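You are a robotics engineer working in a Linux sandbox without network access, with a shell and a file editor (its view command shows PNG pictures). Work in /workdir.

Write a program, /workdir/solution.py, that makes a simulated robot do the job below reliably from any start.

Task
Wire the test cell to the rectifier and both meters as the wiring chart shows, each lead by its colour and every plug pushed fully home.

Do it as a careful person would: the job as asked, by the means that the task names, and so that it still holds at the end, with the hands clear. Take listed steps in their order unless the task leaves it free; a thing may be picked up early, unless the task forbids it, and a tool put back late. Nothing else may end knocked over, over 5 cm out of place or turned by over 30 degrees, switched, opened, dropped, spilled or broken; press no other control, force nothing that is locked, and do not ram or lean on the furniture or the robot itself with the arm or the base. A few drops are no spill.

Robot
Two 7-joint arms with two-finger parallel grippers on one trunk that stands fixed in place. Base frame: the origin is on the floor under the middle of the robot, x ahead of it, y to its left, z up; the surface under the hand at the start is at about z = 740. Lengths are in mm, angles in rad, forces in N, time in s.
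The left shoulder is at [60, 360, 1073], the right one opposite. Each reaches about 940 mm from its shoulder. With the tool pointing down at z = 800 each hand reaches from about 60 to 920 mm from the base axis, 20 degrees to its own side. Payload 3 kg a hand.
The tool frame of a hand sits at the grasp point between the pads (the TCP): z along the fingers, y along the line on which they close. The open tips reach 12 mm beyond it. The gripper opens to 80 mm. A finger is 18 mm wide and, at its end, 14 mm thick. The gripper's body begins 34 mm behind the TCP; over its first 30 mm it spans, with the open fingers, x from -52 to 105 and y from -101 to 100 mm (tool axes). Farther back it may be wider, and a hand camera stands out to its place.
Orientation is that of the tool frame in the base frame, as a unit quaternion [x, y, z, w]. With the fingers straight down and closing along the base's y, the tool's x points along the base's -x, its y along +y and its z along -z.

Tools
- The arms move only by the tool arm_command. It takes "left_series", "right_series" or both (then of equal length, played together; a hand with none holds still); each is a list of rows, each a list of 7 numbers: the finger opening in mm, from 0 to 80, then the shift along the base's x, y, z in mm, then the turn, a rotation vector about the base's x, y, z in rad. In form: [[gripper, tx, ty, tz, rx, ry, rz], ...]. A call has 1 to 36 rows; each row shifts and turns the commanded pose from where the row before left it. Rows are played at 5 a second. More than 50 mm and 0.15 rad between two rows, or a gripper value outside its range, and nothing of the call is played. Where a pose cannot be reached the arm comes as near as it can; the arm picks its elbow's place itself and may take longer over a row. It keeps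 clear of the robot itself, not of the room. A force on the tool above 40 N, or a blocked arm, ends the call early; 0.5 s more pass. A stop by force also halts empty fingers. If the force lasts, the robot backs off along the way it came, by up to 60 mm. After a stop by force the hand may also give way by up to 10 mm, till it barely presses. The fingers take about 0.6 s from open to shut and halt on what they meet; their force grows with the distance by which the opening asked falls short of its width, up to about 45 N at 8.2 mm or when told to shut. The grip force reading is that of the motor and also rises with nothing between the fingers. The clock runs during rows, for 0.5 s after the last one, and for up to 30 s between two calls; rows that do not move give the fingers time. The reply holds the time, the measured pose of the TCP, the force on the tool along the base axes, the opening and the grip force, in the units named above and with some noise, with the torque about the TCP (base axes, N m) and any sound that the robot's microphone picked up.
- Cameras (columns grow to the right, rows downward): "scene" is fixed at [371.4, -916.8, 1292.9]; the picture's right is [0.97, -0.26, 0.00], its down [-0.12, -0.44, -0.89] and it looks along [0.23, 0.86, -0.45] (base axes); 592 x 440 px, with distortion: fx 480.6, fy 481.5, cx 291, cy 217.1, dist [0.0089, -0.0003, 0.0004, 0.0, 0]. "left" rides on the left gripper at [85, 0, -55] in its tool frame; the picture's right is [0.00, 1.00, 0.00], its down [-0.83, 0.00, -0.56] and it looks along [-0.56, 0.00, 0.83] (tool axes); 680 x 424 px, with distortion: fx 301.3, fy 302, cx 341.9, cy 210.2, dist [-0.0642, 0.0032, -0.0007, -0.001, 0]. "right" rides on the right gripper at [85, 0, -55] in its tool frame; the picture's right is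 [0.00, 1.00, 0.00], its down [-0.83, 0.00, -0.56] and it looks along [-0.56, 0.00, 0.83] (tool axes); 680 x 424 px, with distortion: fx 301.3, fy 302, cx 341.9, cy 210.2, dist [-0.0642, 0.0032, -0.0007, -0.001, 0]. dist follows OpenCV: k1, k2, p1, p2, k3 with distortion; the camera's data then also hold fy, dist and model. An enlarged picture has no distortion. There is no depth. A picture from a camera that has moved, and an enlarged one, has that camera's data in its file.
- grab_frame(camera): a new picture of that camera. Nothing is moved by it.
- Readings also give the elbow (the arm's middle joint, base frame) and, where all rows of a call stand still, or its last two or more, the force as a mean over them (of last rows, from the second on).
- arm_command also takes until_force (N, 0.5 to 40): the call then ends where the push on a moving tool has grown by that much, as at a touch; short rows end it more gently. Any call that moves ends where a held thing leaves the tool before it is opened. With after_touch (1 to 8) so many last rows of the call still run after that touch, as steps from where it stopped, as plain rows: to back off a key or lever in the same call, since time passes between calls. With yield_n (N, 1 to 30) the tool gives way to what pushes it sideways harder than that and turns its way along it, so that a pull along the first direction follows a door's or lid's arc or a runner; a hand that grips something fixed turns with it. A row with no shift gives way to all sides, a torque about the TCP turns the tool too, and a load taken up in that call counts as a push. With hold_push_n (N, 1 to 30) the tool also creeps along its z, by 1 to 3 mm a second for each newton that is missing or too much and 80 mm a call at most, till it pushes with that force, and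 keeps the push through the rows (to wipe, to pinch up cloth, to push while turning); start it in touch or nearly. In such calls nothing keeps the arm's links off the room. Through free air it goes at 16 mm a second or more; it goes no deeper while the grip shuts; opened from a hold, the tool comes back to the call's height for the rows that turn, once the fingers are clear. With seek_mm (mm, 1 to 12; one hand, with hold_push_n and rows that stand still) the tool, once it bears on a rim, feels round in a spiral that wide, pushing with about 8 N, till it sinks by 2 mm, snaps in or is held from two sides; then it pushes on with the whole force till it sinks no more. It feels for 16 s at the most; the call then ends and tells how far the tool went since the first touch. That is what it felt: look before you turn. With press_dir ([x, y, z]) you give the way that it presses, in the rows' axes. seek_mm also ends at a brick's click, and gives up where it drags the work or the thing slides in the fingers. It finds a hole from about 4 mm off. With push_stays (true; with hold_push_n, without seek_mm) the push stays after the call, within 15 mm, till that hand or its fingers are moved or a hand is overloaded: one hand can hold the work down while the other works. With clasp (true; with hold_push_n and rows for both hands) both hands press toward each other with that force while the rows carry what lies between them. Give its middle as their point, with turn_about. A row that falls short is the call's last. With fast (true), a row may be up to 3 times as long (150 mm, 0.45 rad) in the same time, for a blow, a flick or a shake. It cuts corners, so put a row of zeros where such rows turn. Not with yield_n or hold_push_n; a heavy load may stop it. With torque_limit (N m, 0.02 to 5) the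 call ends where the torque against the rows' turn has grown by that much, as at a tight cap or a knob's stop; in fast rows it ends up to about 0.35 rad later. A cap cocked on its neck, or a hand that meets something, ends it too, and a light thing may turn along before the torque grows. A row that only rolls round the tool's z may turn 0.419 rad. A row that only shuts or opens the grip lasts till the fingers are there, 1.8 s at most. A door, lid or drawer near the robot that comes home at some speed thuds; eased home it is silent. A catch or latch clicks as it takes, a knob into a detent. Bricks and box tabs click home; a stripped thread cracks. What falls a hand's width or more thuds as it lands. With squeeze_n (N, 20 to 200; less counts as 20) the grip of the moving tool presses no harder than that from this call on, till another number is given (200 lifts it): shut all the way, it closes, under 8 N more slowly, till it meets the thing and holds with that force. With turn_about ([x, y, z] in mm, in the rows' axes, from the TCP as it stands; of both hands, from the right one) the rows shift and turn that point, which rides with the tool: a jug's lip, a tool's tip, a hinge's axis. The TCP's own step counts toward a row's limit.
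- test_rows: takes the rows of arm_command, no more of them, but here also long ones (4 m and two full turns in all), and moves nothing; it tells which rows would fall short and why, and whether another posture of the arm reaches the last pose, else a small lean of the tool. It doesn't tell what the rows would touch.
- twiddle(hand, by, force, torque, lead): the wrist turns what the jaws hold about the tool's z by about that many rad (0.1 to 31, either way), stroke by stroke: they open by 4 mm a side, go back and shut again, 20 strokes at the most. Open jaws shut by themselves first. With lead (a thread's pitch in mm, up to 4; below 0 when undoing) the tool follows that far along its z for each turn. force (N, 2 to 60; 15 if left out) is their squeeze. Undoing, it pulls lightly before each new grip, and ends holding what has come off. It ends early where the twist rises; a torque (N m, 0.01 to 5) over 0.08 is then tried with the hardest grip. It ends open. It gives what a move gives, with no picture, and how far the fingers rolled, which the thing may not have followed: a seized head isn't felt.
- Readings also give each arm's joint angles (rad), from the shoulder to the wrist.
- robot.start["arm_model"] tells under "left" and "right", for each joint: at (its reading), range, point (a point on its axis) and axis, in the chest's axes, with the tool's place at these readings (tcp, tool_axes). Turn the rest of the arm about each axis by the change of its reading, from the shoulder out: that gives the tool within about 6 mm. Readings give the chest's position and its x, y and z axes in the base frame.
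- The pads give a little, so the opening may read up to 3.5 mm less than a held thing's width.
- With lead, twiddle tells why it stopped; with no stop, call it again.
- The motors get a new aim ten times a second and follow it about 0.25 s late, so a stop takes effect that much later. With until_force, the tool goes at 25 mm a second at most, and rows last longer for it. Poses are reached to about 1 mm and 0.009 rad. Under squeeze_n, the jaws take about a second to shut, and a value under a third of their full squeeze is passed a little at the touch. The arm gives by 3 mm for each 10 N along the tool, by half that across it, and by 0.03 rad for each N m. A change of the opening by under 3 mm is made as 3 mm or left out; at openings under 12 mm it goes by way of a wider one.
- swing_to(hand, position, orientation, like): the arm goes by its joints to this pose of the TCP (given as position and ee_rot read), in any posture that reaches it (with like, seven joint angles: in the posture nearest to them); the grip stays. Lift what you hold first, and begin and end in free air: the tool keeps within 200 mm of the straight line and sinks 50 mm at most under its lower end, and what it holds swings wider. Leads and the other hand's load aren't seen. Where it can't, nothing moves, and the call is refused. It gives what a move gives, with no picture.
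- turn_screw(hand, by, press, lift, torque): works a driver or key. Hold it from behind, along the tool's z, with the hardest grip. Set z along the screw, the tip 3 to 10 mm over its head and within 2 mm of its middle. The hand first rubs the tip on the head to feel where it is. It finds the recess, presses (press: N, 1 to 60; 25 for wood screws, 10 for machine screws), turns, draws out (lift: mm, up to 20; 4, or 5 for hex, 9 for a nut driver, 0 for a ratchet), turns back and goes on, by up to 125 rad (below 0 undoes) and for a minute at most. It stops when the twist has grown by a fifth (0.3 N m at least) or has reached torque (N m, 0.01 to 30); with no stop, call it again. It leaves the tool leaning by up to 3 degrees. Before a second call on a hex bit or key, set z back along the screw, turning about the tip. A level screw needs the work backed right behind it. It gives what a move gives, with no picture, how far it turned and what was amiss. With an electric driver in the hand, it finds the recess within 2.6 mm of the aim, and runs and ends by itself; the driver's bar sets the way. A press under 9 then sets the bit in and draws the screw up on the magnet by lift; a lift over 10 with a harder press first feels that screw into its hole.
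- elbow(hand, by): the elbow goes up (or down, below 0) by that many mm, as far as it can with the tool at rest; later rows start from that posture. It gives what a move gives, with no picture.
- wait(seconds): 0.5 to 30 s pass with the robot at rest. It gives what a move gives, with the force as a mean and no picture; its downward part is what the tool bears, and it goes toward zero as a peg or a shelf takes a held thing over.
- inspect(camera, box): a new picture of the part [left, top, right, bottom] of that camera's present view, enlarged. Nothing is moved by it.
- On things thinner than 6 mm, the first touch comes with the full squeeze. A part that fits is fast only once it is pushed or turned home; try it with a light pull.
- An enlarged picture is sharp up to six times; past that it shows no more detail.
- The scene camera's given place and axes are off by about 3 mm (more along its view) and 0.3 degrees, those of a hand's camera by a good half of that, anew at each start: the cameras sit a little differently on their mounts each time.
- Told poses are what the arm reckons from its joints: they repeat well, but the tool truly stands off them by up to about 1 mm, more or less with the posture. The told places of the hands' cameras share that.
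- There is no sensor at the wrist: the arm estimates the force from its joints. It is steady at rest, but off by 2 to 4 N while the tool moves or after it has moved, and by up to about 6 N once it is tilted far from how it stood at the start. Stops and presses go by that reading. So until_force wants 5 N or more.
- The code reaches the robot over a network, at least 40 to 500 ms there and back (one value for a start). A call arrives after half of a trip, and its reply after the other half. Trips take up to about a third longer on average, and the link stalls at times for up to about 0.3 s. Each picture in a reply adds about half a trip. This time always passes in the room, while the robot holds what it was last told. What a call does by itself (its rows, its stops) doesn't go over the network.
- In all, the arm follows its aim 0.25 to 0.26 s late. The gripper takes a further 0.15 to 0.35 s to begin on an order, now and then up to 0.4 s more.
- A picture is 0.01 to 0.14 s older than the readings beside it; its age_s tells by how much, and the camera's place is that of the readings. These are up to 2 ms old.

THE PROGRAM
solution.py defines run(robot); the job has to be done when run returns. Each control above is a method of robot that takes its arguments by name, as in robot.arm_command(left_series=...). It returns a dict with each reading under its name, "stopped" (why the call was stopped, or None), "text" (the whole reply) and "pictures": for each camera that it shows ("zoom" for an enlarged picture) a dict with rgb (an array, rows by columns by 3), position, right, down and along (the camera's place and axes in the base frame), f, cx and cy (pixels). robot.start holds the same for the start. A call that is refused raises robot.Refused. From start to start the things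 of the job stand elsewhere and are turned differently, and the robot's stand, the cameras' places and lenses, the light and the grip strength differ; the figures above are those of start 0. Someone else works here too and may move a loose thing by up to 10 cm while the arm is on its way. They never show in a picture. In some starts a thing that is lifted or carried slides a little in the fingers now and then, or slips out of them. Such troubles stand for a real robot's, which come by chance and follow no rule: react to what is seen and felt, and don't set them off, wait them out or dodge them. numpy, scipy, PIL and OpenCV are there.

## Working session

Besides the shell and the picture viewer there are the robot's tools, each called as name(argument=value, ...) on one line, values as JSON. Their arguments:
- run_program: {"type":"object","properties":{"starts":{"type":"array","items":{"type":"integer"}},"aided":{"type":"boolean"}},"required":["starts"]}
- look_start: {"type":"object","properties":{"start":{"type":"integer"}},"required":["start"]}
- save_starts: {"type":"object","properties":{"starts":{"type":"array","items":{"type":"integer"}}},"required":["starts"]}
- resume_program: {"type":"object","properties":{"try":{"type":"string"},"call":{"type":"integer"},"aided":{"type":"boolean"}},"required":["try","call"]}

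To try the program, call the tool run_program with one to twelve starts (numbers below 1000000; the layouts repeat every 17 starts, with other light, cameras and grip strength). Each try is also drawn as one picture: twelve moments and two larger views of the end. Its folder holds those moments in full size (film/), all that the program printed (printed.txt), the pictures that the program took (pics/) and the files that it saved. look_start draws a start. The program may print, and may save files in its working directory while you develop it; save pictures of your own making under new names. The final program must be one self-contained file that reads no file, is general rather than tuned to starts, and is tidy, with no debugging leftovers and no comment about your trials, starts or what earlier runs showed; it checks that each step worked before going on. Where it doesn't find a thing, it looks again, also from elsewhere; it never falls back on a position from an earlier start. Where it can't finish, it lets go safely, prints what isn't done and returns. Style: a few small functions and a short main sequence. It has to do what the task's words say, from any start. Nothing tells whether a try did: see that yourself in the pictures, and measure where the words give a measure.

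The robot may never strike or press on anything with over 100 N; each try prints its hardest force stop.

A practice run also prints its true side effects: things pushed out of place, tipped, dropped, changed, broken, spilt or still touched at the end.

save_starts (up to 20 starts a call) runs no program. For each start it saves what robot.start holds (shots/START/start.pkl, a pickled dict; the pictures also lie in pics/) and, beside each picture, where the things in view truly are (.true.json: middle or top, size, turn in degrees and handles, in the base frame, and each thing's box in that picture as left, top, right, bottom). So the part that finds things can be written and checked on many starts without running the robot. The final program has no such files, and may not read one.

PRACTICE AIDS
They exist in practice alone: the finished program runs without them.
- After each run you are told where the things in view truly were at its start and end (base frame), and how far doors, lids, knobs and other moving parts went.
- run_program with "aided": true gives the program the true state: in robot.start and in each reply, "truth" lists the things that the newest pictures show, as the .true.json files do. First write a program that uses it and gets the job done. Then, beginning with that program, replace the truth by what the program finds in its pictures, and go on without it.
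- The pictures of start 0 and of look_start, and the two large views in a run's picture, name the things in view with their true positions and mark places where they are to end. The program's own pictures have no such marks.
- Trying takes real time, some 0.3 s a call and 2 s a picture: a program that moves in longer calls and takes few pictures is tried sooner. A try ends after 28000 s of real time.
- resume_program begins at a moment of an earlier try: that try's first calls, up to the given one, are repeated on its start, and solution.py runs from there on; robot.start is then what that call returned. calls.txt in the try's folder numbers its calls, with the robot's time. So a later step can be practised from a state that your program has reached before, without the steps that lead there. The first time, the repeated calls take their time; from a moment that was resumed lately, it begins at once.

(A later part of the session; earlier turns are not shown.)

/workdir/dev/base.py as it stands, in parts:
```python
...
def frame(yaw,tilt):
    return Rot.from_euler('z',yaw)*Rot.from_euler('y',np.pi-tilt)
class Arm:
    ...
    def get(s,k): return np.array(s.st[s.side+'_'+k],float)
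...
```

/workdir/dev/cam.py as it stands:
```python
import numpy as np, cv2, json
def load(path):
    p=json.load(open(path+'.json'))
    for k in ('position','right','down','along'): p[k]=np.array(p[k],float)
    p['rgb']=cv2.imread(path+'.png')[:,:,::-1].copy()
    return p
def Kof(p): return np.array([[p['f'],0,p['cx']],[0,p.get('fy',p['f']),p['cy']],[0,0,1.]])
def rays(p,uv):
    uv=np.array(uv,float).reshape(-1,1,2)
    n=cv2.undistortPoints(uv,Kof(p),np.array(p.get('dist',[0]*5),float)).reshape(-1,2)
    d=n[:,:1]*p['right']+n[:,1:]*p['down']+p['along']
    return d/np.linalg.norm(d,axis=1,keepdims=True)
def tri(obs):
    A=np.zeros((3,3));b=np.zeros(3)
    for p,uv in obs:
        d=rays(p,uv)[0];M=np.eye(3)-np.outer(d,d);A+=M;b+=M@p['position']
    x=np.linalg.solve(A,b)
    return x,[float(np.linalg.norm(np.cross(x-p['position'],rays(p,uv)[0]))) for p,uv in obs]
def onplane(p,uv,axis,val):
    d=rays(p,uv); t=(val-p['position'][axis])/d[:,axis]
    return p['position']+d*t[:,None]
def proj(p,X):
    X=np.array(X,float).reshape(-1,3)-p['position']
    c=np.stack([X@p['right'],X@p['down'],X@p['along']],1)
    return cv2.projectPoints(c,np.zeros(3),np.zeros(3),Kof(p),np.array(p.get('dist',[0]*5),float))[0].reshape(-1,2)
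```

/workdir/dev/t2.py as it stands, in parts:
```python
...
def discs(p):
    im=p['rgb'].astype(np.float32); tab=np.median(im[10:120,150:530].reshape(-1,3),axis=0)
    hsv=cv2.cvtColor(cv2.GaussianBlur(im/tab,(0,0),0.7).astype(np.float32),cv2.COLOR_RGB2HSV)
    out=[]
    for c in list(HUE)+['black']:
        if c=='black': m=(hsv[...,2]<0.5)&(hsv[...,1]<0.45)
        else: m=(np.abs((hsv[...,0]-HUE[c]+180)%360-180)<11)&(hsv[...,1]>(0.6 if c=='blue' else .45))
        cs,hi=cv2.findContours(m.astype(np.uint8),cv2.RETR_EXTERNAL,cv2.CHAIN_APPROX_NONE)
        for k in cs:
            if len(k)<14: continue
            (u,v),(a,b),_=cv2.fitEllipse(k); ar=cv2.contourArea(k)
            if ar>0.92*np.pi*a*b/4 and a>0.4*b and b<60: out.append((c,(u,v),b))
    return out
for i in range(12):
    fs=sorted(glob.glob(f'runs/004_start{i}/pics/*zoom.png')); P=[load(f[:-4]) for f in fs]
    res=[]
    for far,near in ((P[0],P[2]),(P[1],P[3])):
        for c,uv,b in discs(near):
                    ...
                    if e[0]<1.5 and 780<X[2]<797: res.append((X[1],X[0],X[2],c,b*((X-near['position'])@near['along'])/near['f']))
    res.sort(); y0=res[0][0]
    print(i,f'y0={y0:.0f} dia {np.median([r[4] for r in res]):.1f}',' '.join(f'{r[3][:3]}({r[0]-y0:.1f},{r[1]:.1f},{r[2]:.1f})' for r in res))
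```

```bash
cd /workdir; python3 - <<'EOF'
import re
s=open('dev/t2.py').read()
s=s.replace("((P[0],P[2]),(P[1],P[3]))","((load(f'shots/{i}/pics/000_left'),P[2]),(load(f'shots/{i}/pics/000_right'),P[3]))").replace("len(k)<14","len(k)<12").replace("y0=res[0][0]","y0=res[0][0] if res else 0").replace("for i in range(12)","for i in range(3,12)")
open('dev/t2.py','w').write(s)
EOF
python3 dev/t2.py
```

```text
3 y0=-290 dia 22.3 yel(0.0,789.6,789.7) blu(136.1,790.3,790.2) yel(194.9,790.3,790.4) ora(312.0,790.4,790.8) ora(392.2,790.0,789.2) red(446.0,790.4,789.4) red(544.3,790.4,789.6) bla(624.4,790.4,789.9)
4 y0=-288 dia 22.1 yel(0.0,689.6,788.1) blu(134.5,689.6,788.3) yel(192.1,689.4,788.2) ora(307.5,690.5,787.8) ora(388.6,689.6,787.4) red(442.4,689.4,787.5) red(539.7,689.5,787.3) bla(619.4,689.7,787.0)
5 y0=-286 dia 22.2 yel(0.0,788.3,786.5) blu(135.0,787.7,786.6) yel(193.0,787.5,786.6) yel(194.7,793.1,789.5) bla(252.2,792.8,789.6) ora(309.0,787.9,785.9) ora(309.7,792.7,789.7) ora(390.1,792.8,789.6) ora(390.5,787.8,786.1) red(443.7,792.2,789.8) red(541.0,792.3,789.8) bla(620.7,792.1,790.0)
6 y0=-339 dia 22.2 yel(0.0,690.3,787.4) blu(53.8,690.6,787.2) blu(135.0,690.4,787.6) yel(193.1,690.1,787.7) ora(308.7,694.5,789.2) ora(309.2,690.4,787.7) ora(390.2,690.5,787.6) ora(390.5,692.2,790.9) red(444.8,691.9,790.9) red(542.7,691.4,791.0) bla(622.5,691.1,790.9)
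7 y0=-238 dia 21.9 yel(0.0,790.9,784.7) blu(53.5,791.0,784.8) blu(133.5,790.6,785.2) yel(191.0,790.6,785.3) yel(191.1,790.3,788.8) ora(305.2,790.7,785.5) ora(307.6,790.1,789.1) ora(388.8,790.3,789.0) red(442.8,790.1,789.1) red(540.8,790.8,789.1) bla(620.5,790.4,788.6)
8 y0=-338 dia 22.0 yel(0.0,741.7,788.3) blu(54.0,741.7,788.3) blu(135.0,741.5,788.3) yel(193.1,741.4,788.4) ora(309.1,741.4,788.3) ora(311.3,741.1,787.6) ora(389.8,741.0,788.2) ora(391.8,740.7,787.5) red(444.5,743.0,786.7) red(445.6,740.3,787.6) red(542.6,739.8,787.5) bla(621.7,739.3,787.5)
9 y0=-338 dia 22.4 yel(0.0,692.7,787.3) yel(193.0,692.9,787.1)
10 y0=-289 dia 22.5 yel(0.0,740.7,787.7) blu(135.7,740.4,787.9) yel(194.0,740.5,787.9) ora(308.6,738.6,785.9) ora(310.0,740.4,788.0) ora(390.4,737.7,786.0) ora(391.2,742.0,786.4) red(444.6,737.7,786.0)
11 y0=0 dia nan 
numpy/_core/fromnumeric.py:3860: RuntimeWarning: Mean of empty slice.
  return _methods._mean(a, axis=axis, dtype=dtype,
numpy/_core/_methods.py:144: RuntimeWarning: invalid value encountered in scalar divide
  ret = ret.dtype.type(ret / rcount)
```

```bash
cd /workdir; cat > dev/t3.py <<'EOF'
import sys,glob; sys.path.insert(0,'dev')
from cam import *
np.set_printoptions(precision=1,suppress=True,linewidth=220)
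def top(p,z,x0,x1,y0,y1,s):
    X,Y=np.meshgrid(np.arange(x0,x1,1/s),np.arange(y0,y1,1/s),indexing='ij')
    uv=proj(p,np.stack([X,Y,np.full_like(X,z)],-1)).reshape(X.shape+(2,)).astype(np.float32)
    return cv2.remap(p['rgb'],uv[...,0],uv[...,1],cv2.INTER_CUBIC)
p=load('runs/002_start0/pics/008_zoom')
a=top(p,746.5,630,670,-195,-115,10)
p=load('runs/004_start8/pics/005_zoom'); print(p['position'])
b=top(p,746.5,527,567,113,193,10)
for im in (a,b):
    for k in range(0,800,50): cv2.line(im,(k,0),(k,30 if k%100==0 else 15),(255,255,255),1)
S=load('shots/1/pics/000_scene'); print('table corner',onplane(S,[(255,438),(527,314),(138,225)],2,740))
S2=load('shots/3/pics/000_scene'); print('table corner',onplane(S2,[(265,396),(460,291),(88,150)],2,740))
print('post top', onplane(S,[(482,143)],2,1100),onplane(S,[(482,143)],2,1150), S['position'])
S9=load('shots/10/pics/000_scene'); S16=load('shots/16/pics/000_scene');S11=load('shots/11/pics/000_scene');S6=load('shots/6/pics/000_scene');S9=load('shots/9/pics/000_scene')
print(tri([(S6,(442,230)),(S11,(518,313)),(S9,(483,158))]))
L=load('shots/0/pics/000_left'); print('neighbour',onplane(L,[(487,240),(550,100),(520,185)],2,742))
c=cv2.resize(L['rgb'][270:424,120:560],None,fx=3.636,fy=3.636,interpolation=cv2.INTER_CUBIC)[:,:1600]
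cv2.imwrite('view/a.png',np.vstack([np.hstack([a,b]),c])[:,:,::-1])
EOF
python3 dev/t3.py
```

```text
[439.6 189.5 881.8]
table corner [[ 228.1 -455.7  740. ]
 [1023.9 -454.3  740. ]
 [ 246.5  450.3  740. ]]
table corner [[ 276.7 -529.6  740. ]
 [1080.8 -522.7  740. ]
 [ 305.9 1182.9  740. ]]
post top [[1065.7 -157.3 1100. ]] [[ 984.8 -230.1 1150. ]] [  -91.5 -1198.9  1815.3]
(array([ 644.7, -590.7, 1323.4]), [1.9060211117278139, 5.52707161173309, 6.621712567419366])
neighbour [[748.5 483.7 742. ]
 [513.8 506.9 742. ]
 [640.7 506.3 742. ]]
```

View /workdir/view/a.png

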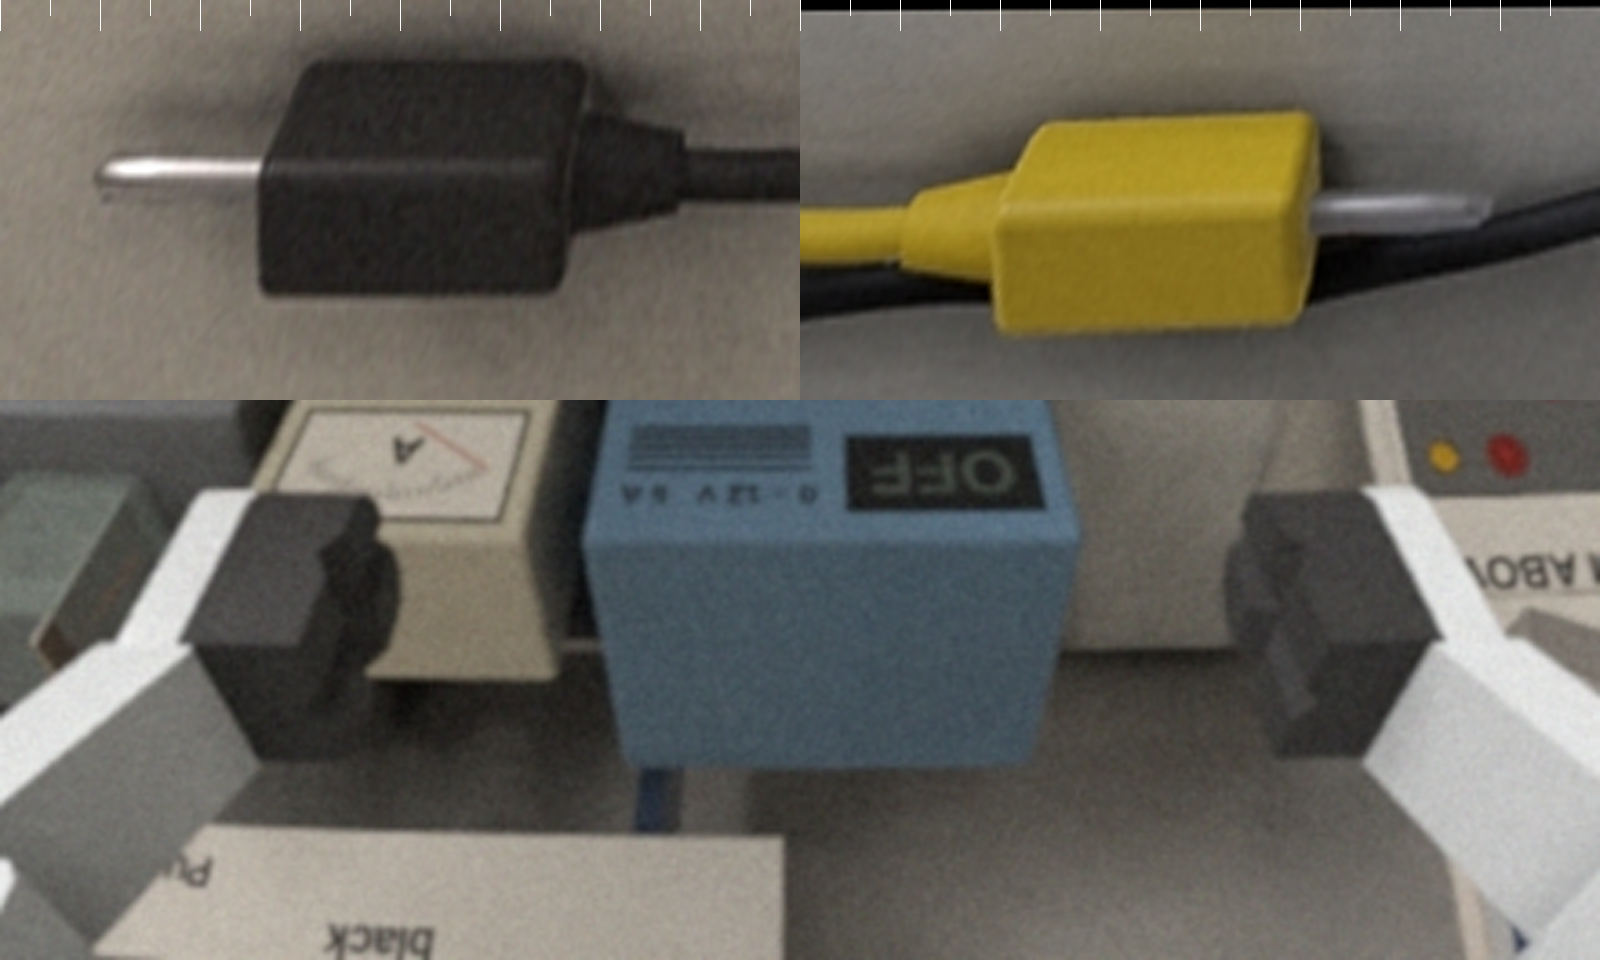

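```bash
cd /workdir; cat > dev/t4.py <<'EOF'
import sys,glob,pickle; sys.path.insert(0,'dev')
from cam import *
from scipy.spatial.transform import Rotation as Rot
from scipy.optimize import minimize
np.set_printoptions(precision=2,suppress=True,linewidth=220)
d=pickle.load(open('shots/0/start.pkl','rb'))
Rt=Rot.from_quat(d['right_ee_rot']).as_matrix(); p=d['pictures']['right']
M=Rt.T@np.stack([p['right'],p['down'],p['along']],1); print(np.round(M,4).tolist(), Rt.T@(p['position']-d['right_position']))
for n,pos in (('006',None),('024_right',[549.6,-53.8,834.7]),('031_right',[550.2,-53.9,756.1]),('033_zoom',[550.2,-53.8,756.2]),('037_right',[655.6,-144.6,808.2]),('039_zoom',[684.4,-145.2,797.4]),('049_zoom',[709.7,-144.4,797.4])):
    if pos is None: continue
    p=load('runs/003_start0/pics/'+n); A=np.stack([p['right'],p['down'],p['along']],1); R=A@M.T
    print(n,R.T@(p['position']-pos))
def pad_pts(w):
    hi=[];lo=[]
    for s in (-1,1):
        y=w/2+10
        for z in np.linspace(-4,11,12): hi.append((9,s*(y+.5),z)); lo.append((9,s*(y-.5),z))
        for k in np.linspace(1,3,5): hi.append((9,s*(y+k),11.5)); lo.append((9,s*(y+k),12.5)); hi.append((9,s*(y-k),12.5)); lo.append((9,s*(y-k),11.5))
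    return np.array(hi),np.array(lo)
res=[];ims=[]
for i in range(17):
    d=pickle.load(open(f'shots/{i}/start.pkl','rb'))
    for c in ('left','right'):
        p=d['pictures'][c]; Rt=Rot.from_quat(d[c+'_ee_rot']).as_matrix(); T=np.array(d[c+'_position'])
        g=cv2.GaussianBlur(p['rgb'].astype(np.float32).mean(2),(0,0),0.8)
        hi,lo=pad_pts(d[c+'_opening'])
        def sc(o):
            uv=proj(p,T+(np.vstack([hi,lo])-o)@Rt.T).astype(np.float32)
            v=cv2.remap(g,uv[None,:,0].copy(),uv[None,:,1].copy(),cv2.INTER_CUBIC)[0]
            return -(v[:len(hi)]-v[len(hi):]).mean()
        G=np.stack(np.meshgrid(*[np.arange(-6,6.1,1)]*3),-1).reshape(-1,3)
        o=G[np.argmin([sc(o) for o in G])]
        r=minimize(sc,o,method='Nelder-Mead',options=dict(initial_simplex=np.vstack([o,o+.5*np.eye(3)]),xatol=.02))
        told=Rt.T@(p['position']-T)
        res.append([*r.x,-r.fun,*told,*(told+r.x)])
        if i in (0,9):
            im=cv2.resize(p['rgb'][275:375],None,fx=4,fy=4,interpolation=cv2.INTER_CUBIC)
            for P,col in ((hi,(255,0,0)),(lo,(0,255,0))):
                for u,v in proj(p,T+(P-r.x)@Rt.T): cv2.circle(im,(int(u*4+1.5),int((v-275)*4+1.5)),1,col,-1)
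            ims.append(np.hstack([im[:,560:960],im[:,1780:2180]]))
res=np.array(res); print(res[:8]); print(res.mean(0),res.std(0),res[::2].mean(0),res[1::2].mean(0),sep='\n')
cv2.imwrite('view/a.png',np.vstack([np.hstack(ims[:2]),np.hstack(ims[2:])])[:,:,::-1])
EOF
python3 dev/t4.py
```

```text
[[-0.001, -0.8268, -0.5624], [1.0, -0.0017, 0.0008], [-0.0017, -0.5624, 0.8268]] [ 84.8   -1.37 -55.  ]
024_right [ 86.04  -0.01 -55.54]
031_right [ 86.3    0.12 -55.29]
033_zoom [ 86.18   0.2  -55.26]
037_right [ 85.23  -1.2  -55.03]
039_zoom [ 84.96  -1.12 -54.87]
049_zoom [ 84.91  -1.21 -54.75]
[[  0.15   0.18   4.22  83.68  85.7   -0.36 -56.5   85.85  -0.18 -52.28]
 [ -0.86   1.32   3.34  76.45  84.8   -1.37 -55.    83.94  -0.05 -51.66]
 [  0.02   0.75   1.07  73.46  85.2    0.3  -55.9   85.22   1.05 -54.83]
 [  1.54   0.43   0.23  75.54  86.3   -0.27 -55.2   87.84   0.16 -54.97]
 [  1.75  -0.52  -0.51  81.39  85.3   -0.29 -56.3   87.05  -0.8  -56.81]
 [ -1.05   0.21   1.89  67.    84.2   -0.4  -54.8   83.15  -0.19 -52.91]
 [  0.67   0.21   4.01  74.25  85.4    0.3  -56.2   86.07   0.51 -52.19]
 [ -2.19   1.04   5.58  70.95  86.    -0.7  -54.8   83.81   0.34 -49.22]]
[  1.18   0.23   1.66  72.7   85.02  -0.21 -55.46  86.21   0.02 -53.8 ]
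[ 1.84  1.29  1.98 10.37  0.65  0.6   0.72  1.68  1.3   1.97]
[  1.66   0.17   1.94  77.48  85.15  -0.24 -56.14  86.81  -0.07 -54.21]
[  0.71   0.3    1.39  67.91  84.9   -0.18 -54.77  85.61   0.12 -53.38]
```

View /workdir/view/a.png

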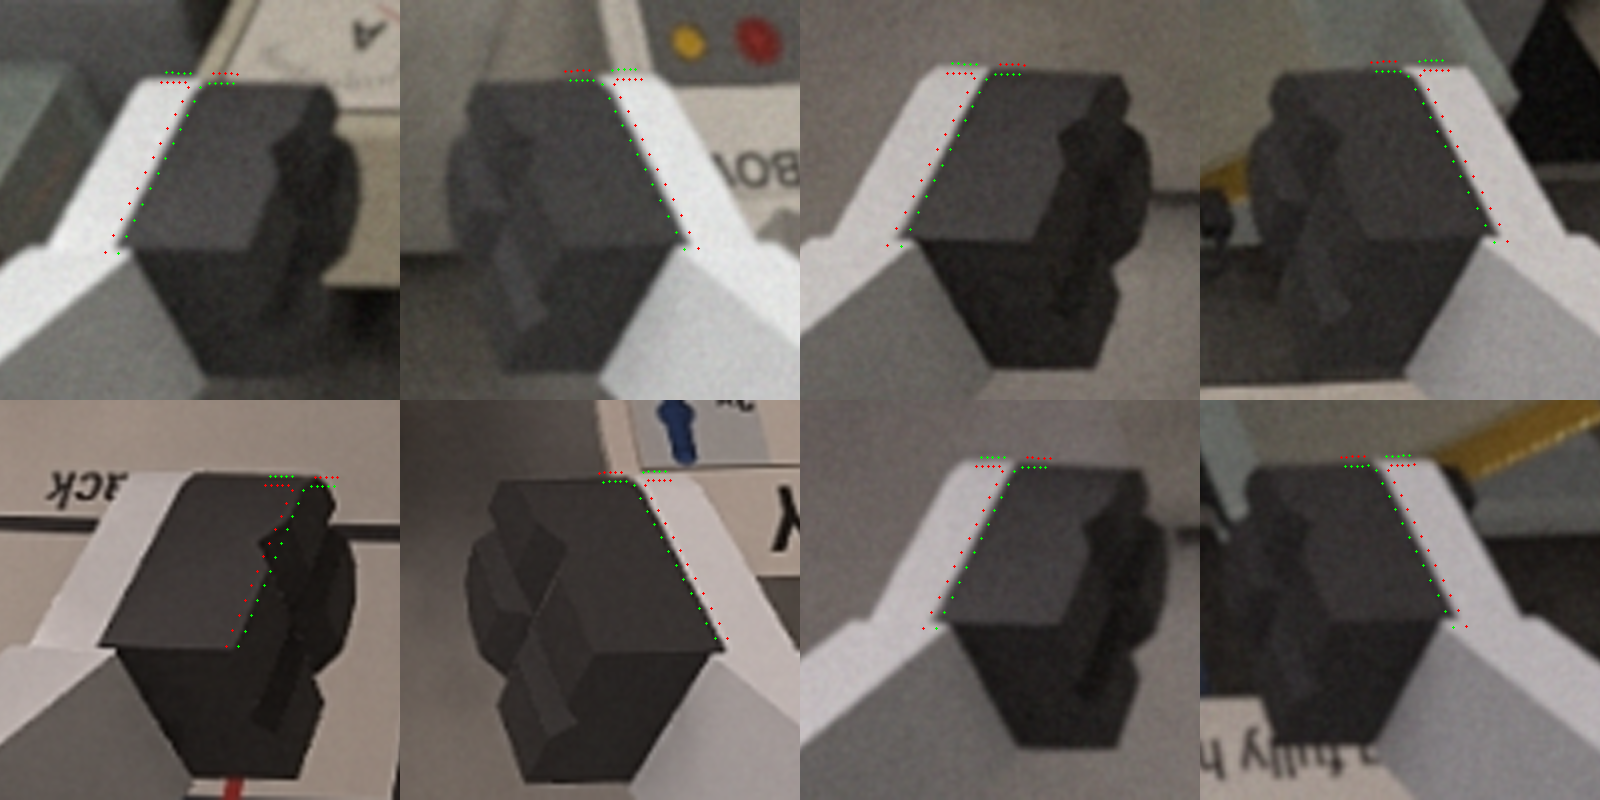

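```bash
cd /workdir; mkdir -p src; cat > src/10_head.py <<'EOF'
"""Wire the test cell: each lead joins the two sockets of its colour, as the chart shows."""
import itertools
from dataclasses import dataclass

import cv2
import numpy as np
from scipy.optimize import least_squares
from scipy.spatial.transform import Rotation

# Lengths are in mm, angles in rad, forces in N.
UP = np.array([0.0, 0.0, 1.0])
HUES = {"red": 2, "orange": 25, "yellow": 48, "blue": 222}
COLOURS = [*HUES, "black"]

# The instruments: ten sockets in a row, counted from the voltmeter's end.
SOCKETS = [("yellow", 0), ("blue", 54), ("blue", 135), ("yellow", 193), ("black", 251),
           ("orange", 309), ("orange", 390), ("red", 444), ("red", 542), ("black", 622)]
SOCKET_HEIGHT, SOCKET_RADIUS = 48.0, 11.0

# A plug, measured from the middle of its square body towards the pin.
HALF_WIDTH, HALF_BODY, PIN, SLEEVE = 6.5, 15.0, 18.0, 10.0

# The hand, in its tool frame.
CAMERA = np.array([85.0, 0.0, -55.0])
TILT = np.radians(27)       # the lean at which the hand clears both the bench and the instruments


def heading(yaw):
    return np.array([np.cos(yaw), np.sin(yaw), 0.0])


def wrap(angle):
    return (angle + np.pi) % (2 * np.pi) - np.pi


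def attitude(yaw, tilt=TILT):
    """The tool's orientation when it faces yaw, its fingers leaning forward by tilt."""
    return Rotation.from_euler("z", yaw) * Rotation.from_euler("y", np.pi - tilt)


def grid(*axes):
    return np.array(list(itertools.product(*axes)), float)


def climb(score, start, steps, rounds=4):
    """Local search for the best score, halving the steps each round."""
    best, top = np.array(start, float), score(np.array(start, float))
    moves = np.vstack([np.diag(steps), -np.diag(steps)])
    for _ in range(rounds):
        for _ in range(12):
            scores = [score(best + move) for move in moves]
            if max(scores) <= top:
                break
            best, top = best + moves[np.argmax(scores)], max(scores)
        moves = moves / 2
    return best, top


@dataclass
class Panel:
    """The row of instruments: its first socket and the way that plugs go in."""
    origin: np.ndarray
    yaw: float

    @property
    def bench(self):
        return self.origin[2] - SOCKET_HEIGHT

    def at(self, out, along, height):
        """The point so far in front of the faces, along the row and above the bench."""
        return (self.origin - out * heading(self.yaw) + along * heading(self.yaw + np.pi / 2)
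                + (height - SOCKET_HEIGHT) * UP)

    def local(self, points):
        """The inverse of at()."""
        axes = np.array([-heading(self.yaw), heading(self.yaw + np.pi / 2), UP])
        return (points - self.origin) @ axes.T + SOCKET_HEIGHT * UP

    def socket(self, index):
        return self.at(0, SOCKETS[index][1], SOCKET_HEIGHT)


@dataclass
class Plug:
    colour: str
    centre: np.ndarray
    yaw: float
    match: float


EOF
cat > src/20_see.py <<'EOF'
# ---------------------------------------------------------------- seeing

class View:
    """An enlarged picture from a hand camera, balanced so that the bench is a grey of 1."""

    def __init__(self, picture, origin, white):
        self.rgb = (picture["rgb"] / white).astype(np.float32)
        self.origin = origin
        self.axes = np.array([picture["right"], picture["down"], picture["along"]])
        self.focal, self.middle = picture["f"], np.array([picture["cx"], picture["cy"]])
        self.size = np.array(self.rgb.shape[1::-1])
        self.masks = {}

    def pixels(self, points):
        local = (points - self.origin) @ self.axes.T
        return local[..., :2] / np.maximum(local[..., 2:], 1) * self.focal + self.middle

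    def sees(self, points, margin=0):
        pixels = self.pixels(points)
        return np.all((pixels >= margin) & (pixels < self.size - margin), axis=-1)

    def on_level(self, pixels, z):
        rays = np.column_stack([(pixels - self.middle) / self.focal, np.ones(len(pixels))]) @ self.axes
        return self.origin + rays * ((z - self.origin[2]) / rays[:, 2:])

    def sample(self, image, points):
        """The image's values at a two-dimensional array of points."""
        return cv2.remap(image, self.pixels(points).astype(np.float32), None, cv2.INTER_LINEAR)

    def mask(self, colour):
        """How much each pixel looks like a lead of this colour, from 0 to 1."""
        if not self.masks:
            hue, saturation, value = cv2.split(cv2.cvtColor(cv2.GaussianBlur(self.rgb, (0, 0), 0.7), cv2.COLOR_RGB2HSV))
            vivid = np.clip((saturation - 0.3) / 0.25, 0, 1) * (value > 0.2)
            for name, middle in HUES.items():
                self.masks[name] = vivid * (np.abs((hue - middle + 180) % 360 - 180) < 11)
            small = cv2.resize(np.clip(value * 128, 0, 255).astype(np.uint8), None, fx=0.125, fy=0.125)
            around = cv2.resize(cv2.medianBlur(small, 21), tuple(self.size)) / np.float32(128)
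            self.masks["black"] = np.clip((0.6 - value / np.maximum(around, 0.5)) / 0.25, 0, 1) * (1 - vivid)
        return self.masks[colour]


def camera_shift(view, tcp, rotation, opening):
    """How far the camera sits off its mount (tool axes), from the edges of the two dark pads."""
    seam, tip, back = opening / 2 + 10, 11.0, 8.0
    bright, dark = [], []
    for side in (-1, 1):
        for z in np.linspace(-4, 10, 12):
            bright.append((back, side * (seam + 0.6), z))
            dark.append((back, side * (seam - 0.6), z))
        for y in np.linspace(1, 3, 5):
            bright += [(back, side * (seam + y), tip - 0.6), (back, side * (seam - y), tip + 0.6)]
            dark += [(back, side * (seam + y), tip + 0.6), (back, side * (seam - y), tip - 0.6)]
    points = np.array(bright + dark)
    signs = np.repeat([1, -1], len(bright)) / len(bright)
    grey = cv2.GaussianBlur(view.rgb.mean(axis=2), (0, 0), 2)
    shift = np.zeros(3)
    for step in (0.7, 0.12):
        shifts = shift + step * grid(*[range(-9, 10)] * 3)
        contrast = view.sample(grey, tcp + (points - shifts[:, None]) @ rotation.as_matrix().T) @ signs
        shift = shifts[np.argmax(contrast)]
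    return shift


def coloured_spots(view):
    """The middles of all patches that could be a coloured socket."""
    for colour in HUES:
        _, _, boxes, middles = cv2.connectedComponentsWithStats((view.mask(colour) > 0.5).astype(np.uint8))
        for (_, _, width, height, area), middle in zip(boxes[1:], middles[1:]):
            if 30 < area < 1500 and area > 0.55 * width * height and max(width, height) < 3 * min(width, height):
                yield colour, middle


def find_panel(views, bench):
    """Fit the row of sockets to the coloured spots of all views; None if it isn't there."""
    guesses = [(view, pixel, index) for view in views for colour, pixel in coloured_spots(view)
               for index, socket in enumerate(SOCKETS) if socket[0] == colour]
    if not guesses:
        return None
    along = np.array([SOCKETS[index][1] for _, _, index in guesses], float)
    best = (0,)
    for z in bench + SOCKET_HEIGHT + np.arange(-60, 61, 4):
        spots = np.vstack([view.on_level(pixel[None], z) for view, pixel, _ in guesses])
        for yaw in np.radians(np.arange(-15, 15.1, 0.75)):
            origins = spots - along[:, None] * heading(yaw + np.pi / 2)
            votes = np.clip(1 - np.sum((origins[:, None] - origins) ** 2, axis=2) / 7 ** 2, 0, 1)
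            first = np.argmax(votes.sum(axis=1))
            if votes[first].sum() > best[0]:
                best = (votes[first].sum(), [*origins[first], yaw], np.flatnonzero(votes[first]))
    agreeing = [guesses[i] for i in best[2]]
    if len({index for _, _, index in agreeing}) < 6:
        return None

    def misfit(pose):
        panel = Panel(pose[:3], pose[3])
        return np.ravel([view.pixels(panel.socket(index)) - pixel for view, pixel, index in agreeing])

    pose = least_squares(misfit, best[1], loss="soft_l1", x_scale=[1, 1, 1, 0.003]).x
    return Panel(pose[:3], pose[3])


def rod(x0, radius0, x1, radius1):
    turns = np.linspace(0, 2 * np.pi, 8, endpoint=False)
    return np.array([(x, r * np.cos(t), r * np.sin(t)) for x, r in ((x0, radius0), (x1, radius1)) for t in turns])


PLUG_BODY = np.vstack([grid(*[(-size + 1.2 * (axis != flat), size - 1.2 * (axis != flat))
                              for axis, size in enumerate((HALF_BODY, HALF_WIDTH, HALF_WIDTH))])
                       for flat in range(3)])
PLUG_SHAPE = [PLUG_BODY, rod(-HALF_BODY, 4.5, -HALF_BODY - SLEEVE, 3),
              rod(-HALF_BODY - SLEEVE, 2, -HALF_BODY - SLEEVE - 8, 2)]


class Outline:
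    """Compares the outline of a plug with its colour's pixels around one place in a view."""

    def __init__(self, view, colour, near):
        self.view = view
        corners = view.pixels(near + grid((-45, 45), (-45, 45), (-8, 8)))
        self.corner = np.clip(corners.min(axis=0), 0, view.size - 1).astype(int)
        right, bottom = np.clip(corners.max(axis=0), self.corner + 1, view.size).astype(int)
        window = np.s_[self.corner[1]:bottom, self.corner[0]:right]
        self.own = view.mask(colour)[window]
        self.hidden = np.max([view.mask(other)[window] for other in COLOURS if other != colour], axis=0)
        self.gain = self.own - (1 - self.own) * (1 - self.hidden)

    def draw(self, centre, yaw, parts=PLUG_SHAPE):
        axes = np.array([heading(yaw), heading(yaw + np.pi / 2), UP])
        canvas = np.zeros(self.own.shape, np.uint8)
        for part in parts:
            pixels = (self.view.pixels(centre + part @ axes) - self.corner) * 16
            cv2.fillConvexPoly(canvas, cv2.convexHull(pixels.astype(np.int32)), 255, cv2.LINE_AA, 4)
        return canvas.astype(np.float32) / 255

    def score(self, centre, yaw):
        return float(np.vdot(self.draw(centre, yaw), self.gain))

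    def match(self, centre, yaw):
        """Near 1 where the colour fills the outline and doesn't spread beyond it."""
        shape = self.draw(centre, yaw)
        rim = np.clip(self.draw(centre, yaw, [PLUG_BODY * (1.35, 1.6, 1.6)]) - shape, 0, 1)
        filled = np.vdot(shape, np.maximum(self.own, self.hidden / 2))
        return float(filled / (shape.sum() + np.vdot(rim, self.own) + 1))


def fit_plug(view, colour, near):
    """The lying plug that best explains the picture around this place."""
    outline = Outline(view, colour, near)
    turns = np.linspace(-np.pi, np.pi, 16, endpoint=False)
    first = max(turns, key=lambda yaw: outline.score(near, yaw))
    fits = [climb(lambda p: outline.score(near + [p[0], p[1], 0], p[2]), [0, 0, yaw], [2, 2, 0.12])
            for yaw in (first, first + np.pi)]
    (x, y, yaw), _ = max(fits, key=lambda fit: fit[1])
    centre = near + [x, y, 0]
    return Plug(colour, centre, wrap(yaw), outline.match(centre, yaw))


def find_plugs(view, panel, colour):
    """The plugs of one colour that lie on the bench in a view."""
    out, along = np.meshgrid(np.arange(14.0, 500, 1.5), np.arange(-230.0, 900, 1.5))
    places = panel.at(out[..., None], along[..., None], HALF_WIDTH)
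    cover = view.sample(view.mask(colour), places)
    thick = cv2.GaussianBlur(cover, (0, 0), 3.3)
    peaks = (thick == cv2.dilate(thick, np.ones((17, 17)))) & (thick > 0.6) & view.sees(places, 4)
    strongest = sorted(zip(*np.nonzero(peaks)), key=lambda at: -thick[at])[:8]
    plugs = [fit_plug(view, colour, places[at]) for at in strongest]
    return [plug for plug in plugs if plug.match > 0.6]


EOF
cat > dev/t5.py <<'EOF'
import sys,glob,pickle,time,re; sys.path.insert(0,'dev')
import cam, json
exec(open('src/10_head.py').read()+open('src/20_see.py').read())
np.set_printoptions(precision=2,suppress=True,linewidth=220)
def undist(p):
    q=dict(p); K=cam.Kof(p); K2=K.copy(); K2[0,0]=K2[1,1]=p['f']*1.6; K2[0,2]=340; K2[1,2]=-20
    m=cv2.initUndistortRectifyMap(K,np.array(p['dist']),None,K2,(680,300),cv2.CV_32FC1)
    q['rgb']=cv2.remap(p['rgb'],*m,cv2.INTER_CUBIC); q.update(f=K2[0,0],cx=340,cy=-20); return q
sh={}
for i in range(17):
    d=pickle.load(open(f'shots/{i}/start.pkl','rb'))
    for c in ('left','right'):
        R=Rotation.from_quat(d[c+'_ee_rot']); T=np.array(d[c+'_position'])
        sh[i,c]=camera_shift(View(undist(d['pictures'][c]),T+R.apply(CAMERA),100.),T,R,d[c+'_opening'])
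a=np.array(list(sh.values())); print(a.mean(0),a.std(0),np.abs(a).max(0))
errs=[]
for i in range(12):
    fs=sorted(glob.glob(f'runs/004_start{i}/pics/*zoom.png')); P=[cam.load(f[:-4]) for f in fs]
    line=open(f'runs/004_start{i}/printed.txt').read().split('\n')[0]; pos=[np.array(x.split(),float) for x in re.findall(r'\[(.*?)\]',line)[:2]]
    R=attitude(0,np.radians(-8))
    views=[View(p,T+R.apply(CAMERA+sh[i,c]),np.median(p['rgb'][:250].reshape(-1,3),axis=0)) for p,T,c in zip(P,pos,('left','right'))]
    t=time.time(); panel=find_panel(views,740); t1=time.time()-t
    print(i,panel and (panel.origin,round(np.degrees(panel.yaw),2)),round(t1,2),end=' ')
    if panel is None: panel=Panel(np.array([790. if i in (3,5,7) else 740,{3:-288,5:-288,7:-238,1:-238,10:-288}.get(i,-338),788]),0.)
    tr={}
    for c in ('scene','left','right'):
        for t_ in json.load(open(f'shots/{i}/pics/000_{c}.true.json'))['things']:
            if 'plug' in t_['name']: tr[tuple(t_['centre'])]=t_['name'].split()[0]
    t=time.time(); found=set(); ms=[]
    for v in views:
        for c in COLOURS:
            for p in find_plugs(v,panel,c):
                mid=p.centre+4*heading(p.yaw); k=min((k for k in tr if tr[k]==c),key=lambda k:np.linalg.norm(mid-k)); e=mid-k
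                if np.linalg.norm(e)>5: print('\n    BAD',c,p.centre,round(p.match,2),e,end='')
                else: found.add(k); errs.append(e); ms.append(p.match)
    print(' t',round(time.time()-t,2),'found',len(found),'match',np.sort(ms)[:3],[(tr[k],k) for k in tr if k not in found])
errs=np.array(errs); print(errs.mean(0),errs.std(0))
EOF
python3 dev/t5.py
```

```text
[-0.03  0.17  0.38] [1.59 0.74 2.02] [3.26 1.76 5.14]
0 (array([ 738.89, -338.01,  787.79]), np.float64(-0.18)) 0.17 
    BAD yellow [590.48 547.45 746.29] 0.71 [ 45.79 590.24   0.29]
    BAD yellow [636.72 546.56 746.29] 0.73 [ 93.59 588.34   0.29]
    BAD yellow [542.72 544.86 746.29] 0.76 [ -3.93 579.91   0.29] t 0.84 found 9 match [0.69 0.79 0.81] [('blue', (739.0, -445.0, 746.0))]
1 (array([ 741.1 , -238.63,  786.34]), np.float64(0.17)) 0.17  t 0.72 found 10 match [0.8  0.81 0.81] []
2 (array([ 741.16, -337.78,  785.73]), np.float64(0.14)) 0.2 
    BAD yellow [635.65 550.22 744.23] 0.72 [104.45 424.79  -1.77]
    BAD yellow [588.65 550.6  744.23] 0.72 [ 56.84 425.42  -1.77]
    BAD yellow [541.15 549.23 744.23] 0.78 [  7.43 416.29  -1.77] t 0.79 found 10 match [0.78 0.81 0.84] []
3 None 0.1 
    BAD yellow [686.   598.25 746.5 ] 0.75 [172.47 457.55   0.5 ]
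    BAD yellow [640.5  596.25 746.5 ] 0.88 [125.51 456.6    0.5 ]
    BAD black [ 739.   -522.25  746.5 ] 0.6 [ 156.39 -423.37    0.5 ] t 0.88 found 10 match [0.74 0.76 0.79] []
4 (array([ 690.79, -288.99,  787.13]), np.float64(0.06)) 0.2 
    BAD yellow [517.13 127.34 745.63] 0.9 [ 2.94 -5.84 -0.37]
    BAD black [ 641.51 -524.54  745.63] 0.6 [ 223.22 -367.27   -0.37] t 0.77 found 10 match [0.82 0.85 0.85] []
5 None 0.1 
    BAD yellow [688.5 603.  746.5] 0.73 [112.2  557.62   0.5 ]
    BAD yellow [639.25 597.75 746.5 ] 0.87 [ 58.46 545.88   0.5 ]
    BAD yellow [595.5  595.75 746.5 ] 0.88 [ 14.99 543.63   0.5 ]
    BAD red [749.    72.25 746.5 ] 0.81 [-5.88  2.25  0.5 ]
    BAD orange [718.  -60.  746.5] 0.88 [-5.16  2.09  0.5 ]
    BAD yellow [ 605.25 -356.25  746.5 ] 0.89 [-3.51  3.76  0.5 ]
    BAD black [ 724.5  -298.75  746.5 ] 0.73 [-3.44  4.25  0.5 ]
    BAD black [ 790.  -432.   746.5] 0.78 [  58.3  -123.47    0.5 ] t 0.83 found 8 match [0.79 0.79 0.81] [('black', (728.0, -307.0, 746.0)), ('yellow', (609.0, -364.0, 746.0))]
6 (array([ 689.61, -338.1 ,  786.99]), np.float64(-0.1)) 0.23 
    BAD yellow [582.35 546.82 745.49] 0.73 [  4.66 460.6   -0.51]
    BAD yellow [535.59 544.66 745.49] 0.81 [-45.43 451.2   -0.51]
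    BAD yellow [491.82 543.24 745.49] 0.87 [-89.3  449.84  -0.51] t 0.78 found 10 match [0.8  0.81 0.84] []
7 None 0.1 
    BAD black [ 787.5  -417.75  746.5 ] 0.65 [ 308.22 -279.23    0.5 ] t 0.8 found 10 match [0.81 0.82 0.83] []
8 (array([ 740.89, -337.4 ,  785.15]), np.float64(0.07)) 0.2 
    BAD yellow [633.81 548.98 743.65] 0.72 [ 88.4  399.65  -2.35]
    BAD yellow [587.56 549.43 743.65] 0.72 [ 41.75 400.24  -2.35]
    BAD yellow [540.56 547.37 743.65] 0.75 [ -7.04 390.41  -2.35]
    BAD yellow [547.32 140.87 743.65] 0.84 [ 0.32 -8.13 -2.35] t 0.89 found 10 match [0.72 0.79 0.83] []
9 (array([ 693.36, -337.31,  784.99]), np.float64(0.37)) 0.21 
    BAD yellow [582.58 553.27 743.49] 0.73 [ 72.72 528.1   -2.51]
    BAD yellow [535.6  550.46 743.49] 0.86 [ 22.33 518.16  -2.51]
    BAD yellow [490.73 548.64 743.49] 0.87 [-22.18 516.12  -2.51] t 0.86 found 10 match [0.81 0.83 0.83] []
10 (array([ 740.78, -287.94,  785.84]), np.float64(0.05)) 0.18 
    BAD yellow [629.3  591.47 744.34] 0.84 [-33.57 378.68  -1.66]
    BAD black [ 689.73 -523.99  744.34] 0.64 [ 278.33 -232.87   -1.66] t 0.77 found 10 match [0.79 0.81 0.83] []
11 (array([ 690.38, -338.36,  785.32]), np.float64(-0.11)) 0.22 
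    BAD yellow [583.12 549.84 743.82] 0.73 [ -4.23 385.84  -2.18]
    BAD yellow [534.62 547.93 743.82] 0.76 [-55.8  376.95  -2.18]
    BAD yellow [490.58 545.53 743.82] 0.88 [-101.5   375.11   -2.18] t 0.83 found 10 match [0.79 0.81 0.84] []
[-0.64 -0.31 -0.94] [1.29 1.56 1.14]
```

```bash
cd /workdir; sed -i 's/np.radians(27)  /np.radians(28)  /; s/np.arange(-230.0, 900, 1.5)/np.arange(-215.0, 830, 1.5)/' src/10_head.py src/20_see.py
python3 - <<'EOF'
s=open('/workdir/src/20_see.py').read()
s=s.replace("    return [plug for plug in plugs if plug.match > 0.6]","    return [plug for plug in plugs if plug.match > 0.6\n            and view.sees(plug.centre + np.outer([-28, 28], heading(plug.yaw)), 4).all()]")
open('/workdir/src/20_see.py','w').write(s)
EOF
cat > dev/exp_base.py <<'EOF'
import pickle, time
np.set_printoptions(precision=1,suppress=True,linewidth=200)
HEEL=np.array([9.,0,12])
class Hand:
    def __init__(s,robot,side,st):
        s.robot=robot; s.side=side; s.st=st; s.jaws=80.; s.mount=CAMERA; s.white=None; s.aim=(s.pos,s.rot)
    def get(s,k): return np.array(s.st[s.side+'_'+k],float)
    pos=property(lambda s:s.get('position'))
    rot=property(lambda s:Rotation.from_quat(s.get('ee_rot')))
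    def rows(s,way,step=48,turn=.14):
        p,r=s.aim; rows=[]
        for q,t in way:
            q=p if q is None else np.array(q,float); t=r if t is None else t
            d=q-p; w=(t*r.inv()).as_rotvec(); n=int(max(1,np.ceil(np.linalg.norm(d)/step),np.ceil(np.linalg.norm(w)/turn)))
            rows+=[[float(x) for x in (s.jaws,*(d/n),*(w/n))]]*n; p,r=q,t
        s.aim=(p,r); return rows
    def note(s,r,tag=''):
        s.st.update(r)
        extra=[l[:260] for l in r['text'].split('\n') if not l.startswith(('left_','right_','chest','time','right joints','left joints'))]
        mf=r.get(s.side+'_mean force')
        print(f"{tag} t={r['time']} {s.side[0]} p={s.pos} e={s.pos-s.aim[0]} F={s.get('force') if mf is None else np.array(mf)} o={s.get('opening')} q567={s.get('joint angles')[4:]} {extra or ''}")
        if r['stopped']: s.aim=(s.pos,s.rot)
    def go(s,*way,jaws=None,step=48,tag='',**kw):
        if jaws is not None: s.jaws=jaws
        rows=s.rows(way,step)
        for i in range(0,len(rows),36):
            r=s.robot.arm_command(**{s.side+'_series':rows[i:i+36]},**kw); s.note(r,tag)
            if r['stopped']: break
        return r
    def by(s,d,**kw): return s.go((s.aim[0]+d,None),**kw)
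    def look(s,box,name=None):
        pic=s.robot.inspect(camera=s.side,box=box)['pictures']['zoom']
        w=s.white if s.white is not None else np.median(pic['rgb'][:250].reshape(-1,3),axis=0)
        v=View(pic,s.pos+s.rot.apply(s.mount),w); v.w=w
        if name:
            LOG.append(dict(name=name,pic=pic,side=s.side,pos=s.pos,quat=s.get('ee_rot'),mount=s.mount,white=w,opening=s.get('opening'),t=s.st['time']))
            pickle.dump(LOG,open('log.pkl','wb'))
        return v
LOG=[]
def together(H,ways):
    rows={h.side+'_series':h.rows(w) for h,w in zip(H,ways)}; n=max(map(len,rows.values()))
    for h in H: rows[h.side+'_series']+=[[h.jaws,0,0,0,0,0,0]]*(n-len(rows[h.side+'_series']))
    r=H[0].robot.arm_command(**rows)
    for h in H: h.note(r)
def survey(H,panel):
    for h in H: h.jaws=80.
    together(H,[[(h.aim[0]+UP*max(0,860-h.aim[0][2]),None),(panel.at(200,311+s*225,340),attitude(0,np.radians(-8)))] for h,s in zip(H,(1,-1))])
    views=[h.look([100,0,580,299],'survey') for h in H]
    for h,v in zip(H,views): h.white=v.w
    plugs=[]
    for c in COLOURS:
        f=sorted((p for v in views for p in find_plugs(v,panel,c)),key=lambda p:-p.match)
        for p in f:
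            if all(np.linalg.norm(p.centre-q.centre)>15 or q.colour!=c for q in plugs): plugs.append(p)
    print('plugs',[(p.colour,*panel.local(p.centre)[:2].round().tolist(),round(np.degrees(p.yaw)),round(p.match,2)) for p in plugs])
    return plugs
def pick(plugs,c,y): return min((p for p in plugs if p.colour==c),key=lambda p:abs(p.centre[1]-y))
def tcp_for(heel,R): return heel-R.apply(HEEL)
def hover(h,plug,yaw,jaws):
    R=attitude(yaw); t=tcp_for(plug.centre-15*heading(yaw),R)+70*UP
    h.go((t+60*UP,R),(t,R),jaws=jaws,tag='hover')
    v=h.look([170,20,510,232],'hover'); p=fit_plug(v,plug.colour,plug.centre); print('refit',p.centre-plug.centre,np.degrees(p.yaw-plug.yaw),p.match); return p
def grasp(h,plug,yaw,jaws,height=4.5,back=15):
    R=attitude(yaw); heel=plug.centre-back*heading(yaw); heel[2]=740+height; t=tcp_for(heel,R)
    h.go((t+16*UP,R),jaws=jaws); h.go((t,R),step=4,until_force=6,tag='down')
    h.go((None,None),jaws=0,tag='shut')
    return R.inv().apply(plug.centre-h.pos)
def setup(robot):
    st=dict(robot.start); H=[Hand(robot,s,st) for s in ('left','right')]
    vs=[]
    for h in H:
        v=h.look([120,130,560,404],'calib'); h.mount=CAMERA+camera_shift(v,h.pos,h.rot,h.get('opening')); v.origin=h.pos+h.rot.apply(h.mount); print(h.mount)
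        vs.append(h.look([20,0,660,399],'first'))
    panel=find_panel(vs,740); print(panel); panel.origin[2]=788; panel.yaw=0.
    return H,panel
def plug_pose(panel,idx,held,gap,dy=0,dz=0):
    R=attitude(panel.yaw); return (panel.at(gap+HALF_BODY+PIN,SOCKETS[idx][1]+dy,SOCKET_HEIGHT+dz)-R.apply(held),R)
def carry(h,panel,idx,held):
    h.go((h.aim[0]+50*UP,None),plug_pose(panel,idx,held,60,0,10),plug_pose(panel,idx,held,30,0,-20),tag='carry')
    h.look([225,280,455,424],'inhand')
def retreat(h,panel,idx):
    h.go((None,None),jaws=30,tag='open'); h.by(np.array([-25,0,45.])); h.look([225,60,455,204],'seated')
EOF
cat src/10_head.py src/20_see.py dev/exp_base.py - > solution.py <<'EOF'
def run(robot):
    key=round(robot.start['left_position'][0]); H,panel=setup(robot); L,R=H
    plugs=survey(H,panel)
    X=np.array([1.,0,0]); Y=np.array([0,1.,0])
    if key==505:
        p=pick(plugs,'yellow',0); p=hover(R,p,p.yaw,26); held=grasp(R,p,p.yaw,26); print('held',held)
        R.look([225,280,455,424],'gripped')
        carry(R,panel,3,held)
        R.go(plug_pose(panel,3,held,4))
        for k in range(3): R.note(robot.wait(seconds=.5),'wait')
        for d in (6,4,4,3,2,2,2,2,2,2):
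            R.go((R.aim[0]+d*X,None),(None,None),(None,None),step=2,tag='push')
        R.look([225,280,455,424],'pushed')
        R.by(-6*X); R.by(-3*X);
        retreat(R,panel,3)
        plugs=survey(H,panel)
        p=pick(plugs,'yellow',-450); p=hover(R,p,p.yaw,26); held=grasp(R,p,p.yaw,26); print('held',held)
        carry(R,panel,0,held); R.go(plug_pose(panel,0,held,4))
        R.by(34*X,step=2.5,until_force=30,tag='insert'); retreat(R,panel,0)
        survey(H,panel)
    elif key==611:
        for h,y,dist in ((L,449,85),(L,116,50)):
            p=hover(h,pick(plugs,'red',y),0,0); Rr=attitude(0)
            t=tcp_for(p.centre+6.5*UP+1*X,Rr)
            h.go((t+8*UP,Rr)); h.by(-12*UP,step=2,until_force=5,tag='touch')
            h.by(-dist*X,step=10,hold_push_n=6,press_dir=[0,0,-1],tag='drag'); h.aim=(h.pos,h.rot)
            h.by(70*UP); h.look([100,0,580,299],'dragged')
        plugs=survey(H,panel)
        p=pick(plugs,'red',116); yaw=wrap(p.yaw)+np.radians(55); p=hover(L,p,yaw,60); held=grasp(L,p,yaw,60,1.5,8)
        L.look([225,280,455,424],'gripped'); L.go((None,None),jaws=40); L.by(70*UP); L.look([170,20,510,232],'after')
        survey(H,panel)
    elif key==489:
        for h,c,y,yaw,w,z in ((R,'red',-74,-30,64,1.5),(L,'red',259,40,54,4.5),(R,'blue',-406,-45,50,4.5),(R,'blue',-72,55,40,4.5)):
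            yaw=np.radians(yaw); p=hover(h,pick(plugs,c,y),yaw,w); print(c,np.degrees(p.yaw)); held=grasp(h,p,yaw,w,z,8)
            h.look([225,280,455,424],'gripped'); h.go((None,None),jaws=36); h.by(70*UP); v=h.look([170,20,510,232],'after')
            q=fit_plug(v,c,p.centre); print('after',(q.centre-p.centre)@heading(yaw),(q.centre-p.centre)@heading(yaw+np.pi/2),np.degrees(q.yaw-yaw))
            plugs=survey(H,panel)
    else:
        L.go((panel.at(300,750,80),attitude(0,np.radians(42))),jaws=0); L.go((panel.at(300,750,38),None)); L.by(-30*UP,step=2,until_force=5,tag='camera touch')
        L.by(80*UP)
        for h,y,idx,dy,dz in ((L,263,9,2.0,0),(R,-289,4,0,-3.5)):
            p=pick(plugs,'black',y); p=hover(h,p,p.yaw,26); held=grasp(h,p,p.yaw,26); print('held',held)
            carry(h,panel,idx,held); h.go(plug_pose(panel,idx,held,4,dy,dz))
            h.by(12*X,step=2,until_force=8,tag='insert')
            h.go((None,None),(None,None),hold_push_n=25,press_dir=[1,0,0],seek_mm=5,tag='seek'); h.aim=(h.pos,h.rot)
            h.look([225,280,455,424],'pushed')
            retreat(h,panel,idx); plugs=survey(H,panel)
EOF
```

```text
(no output)
```

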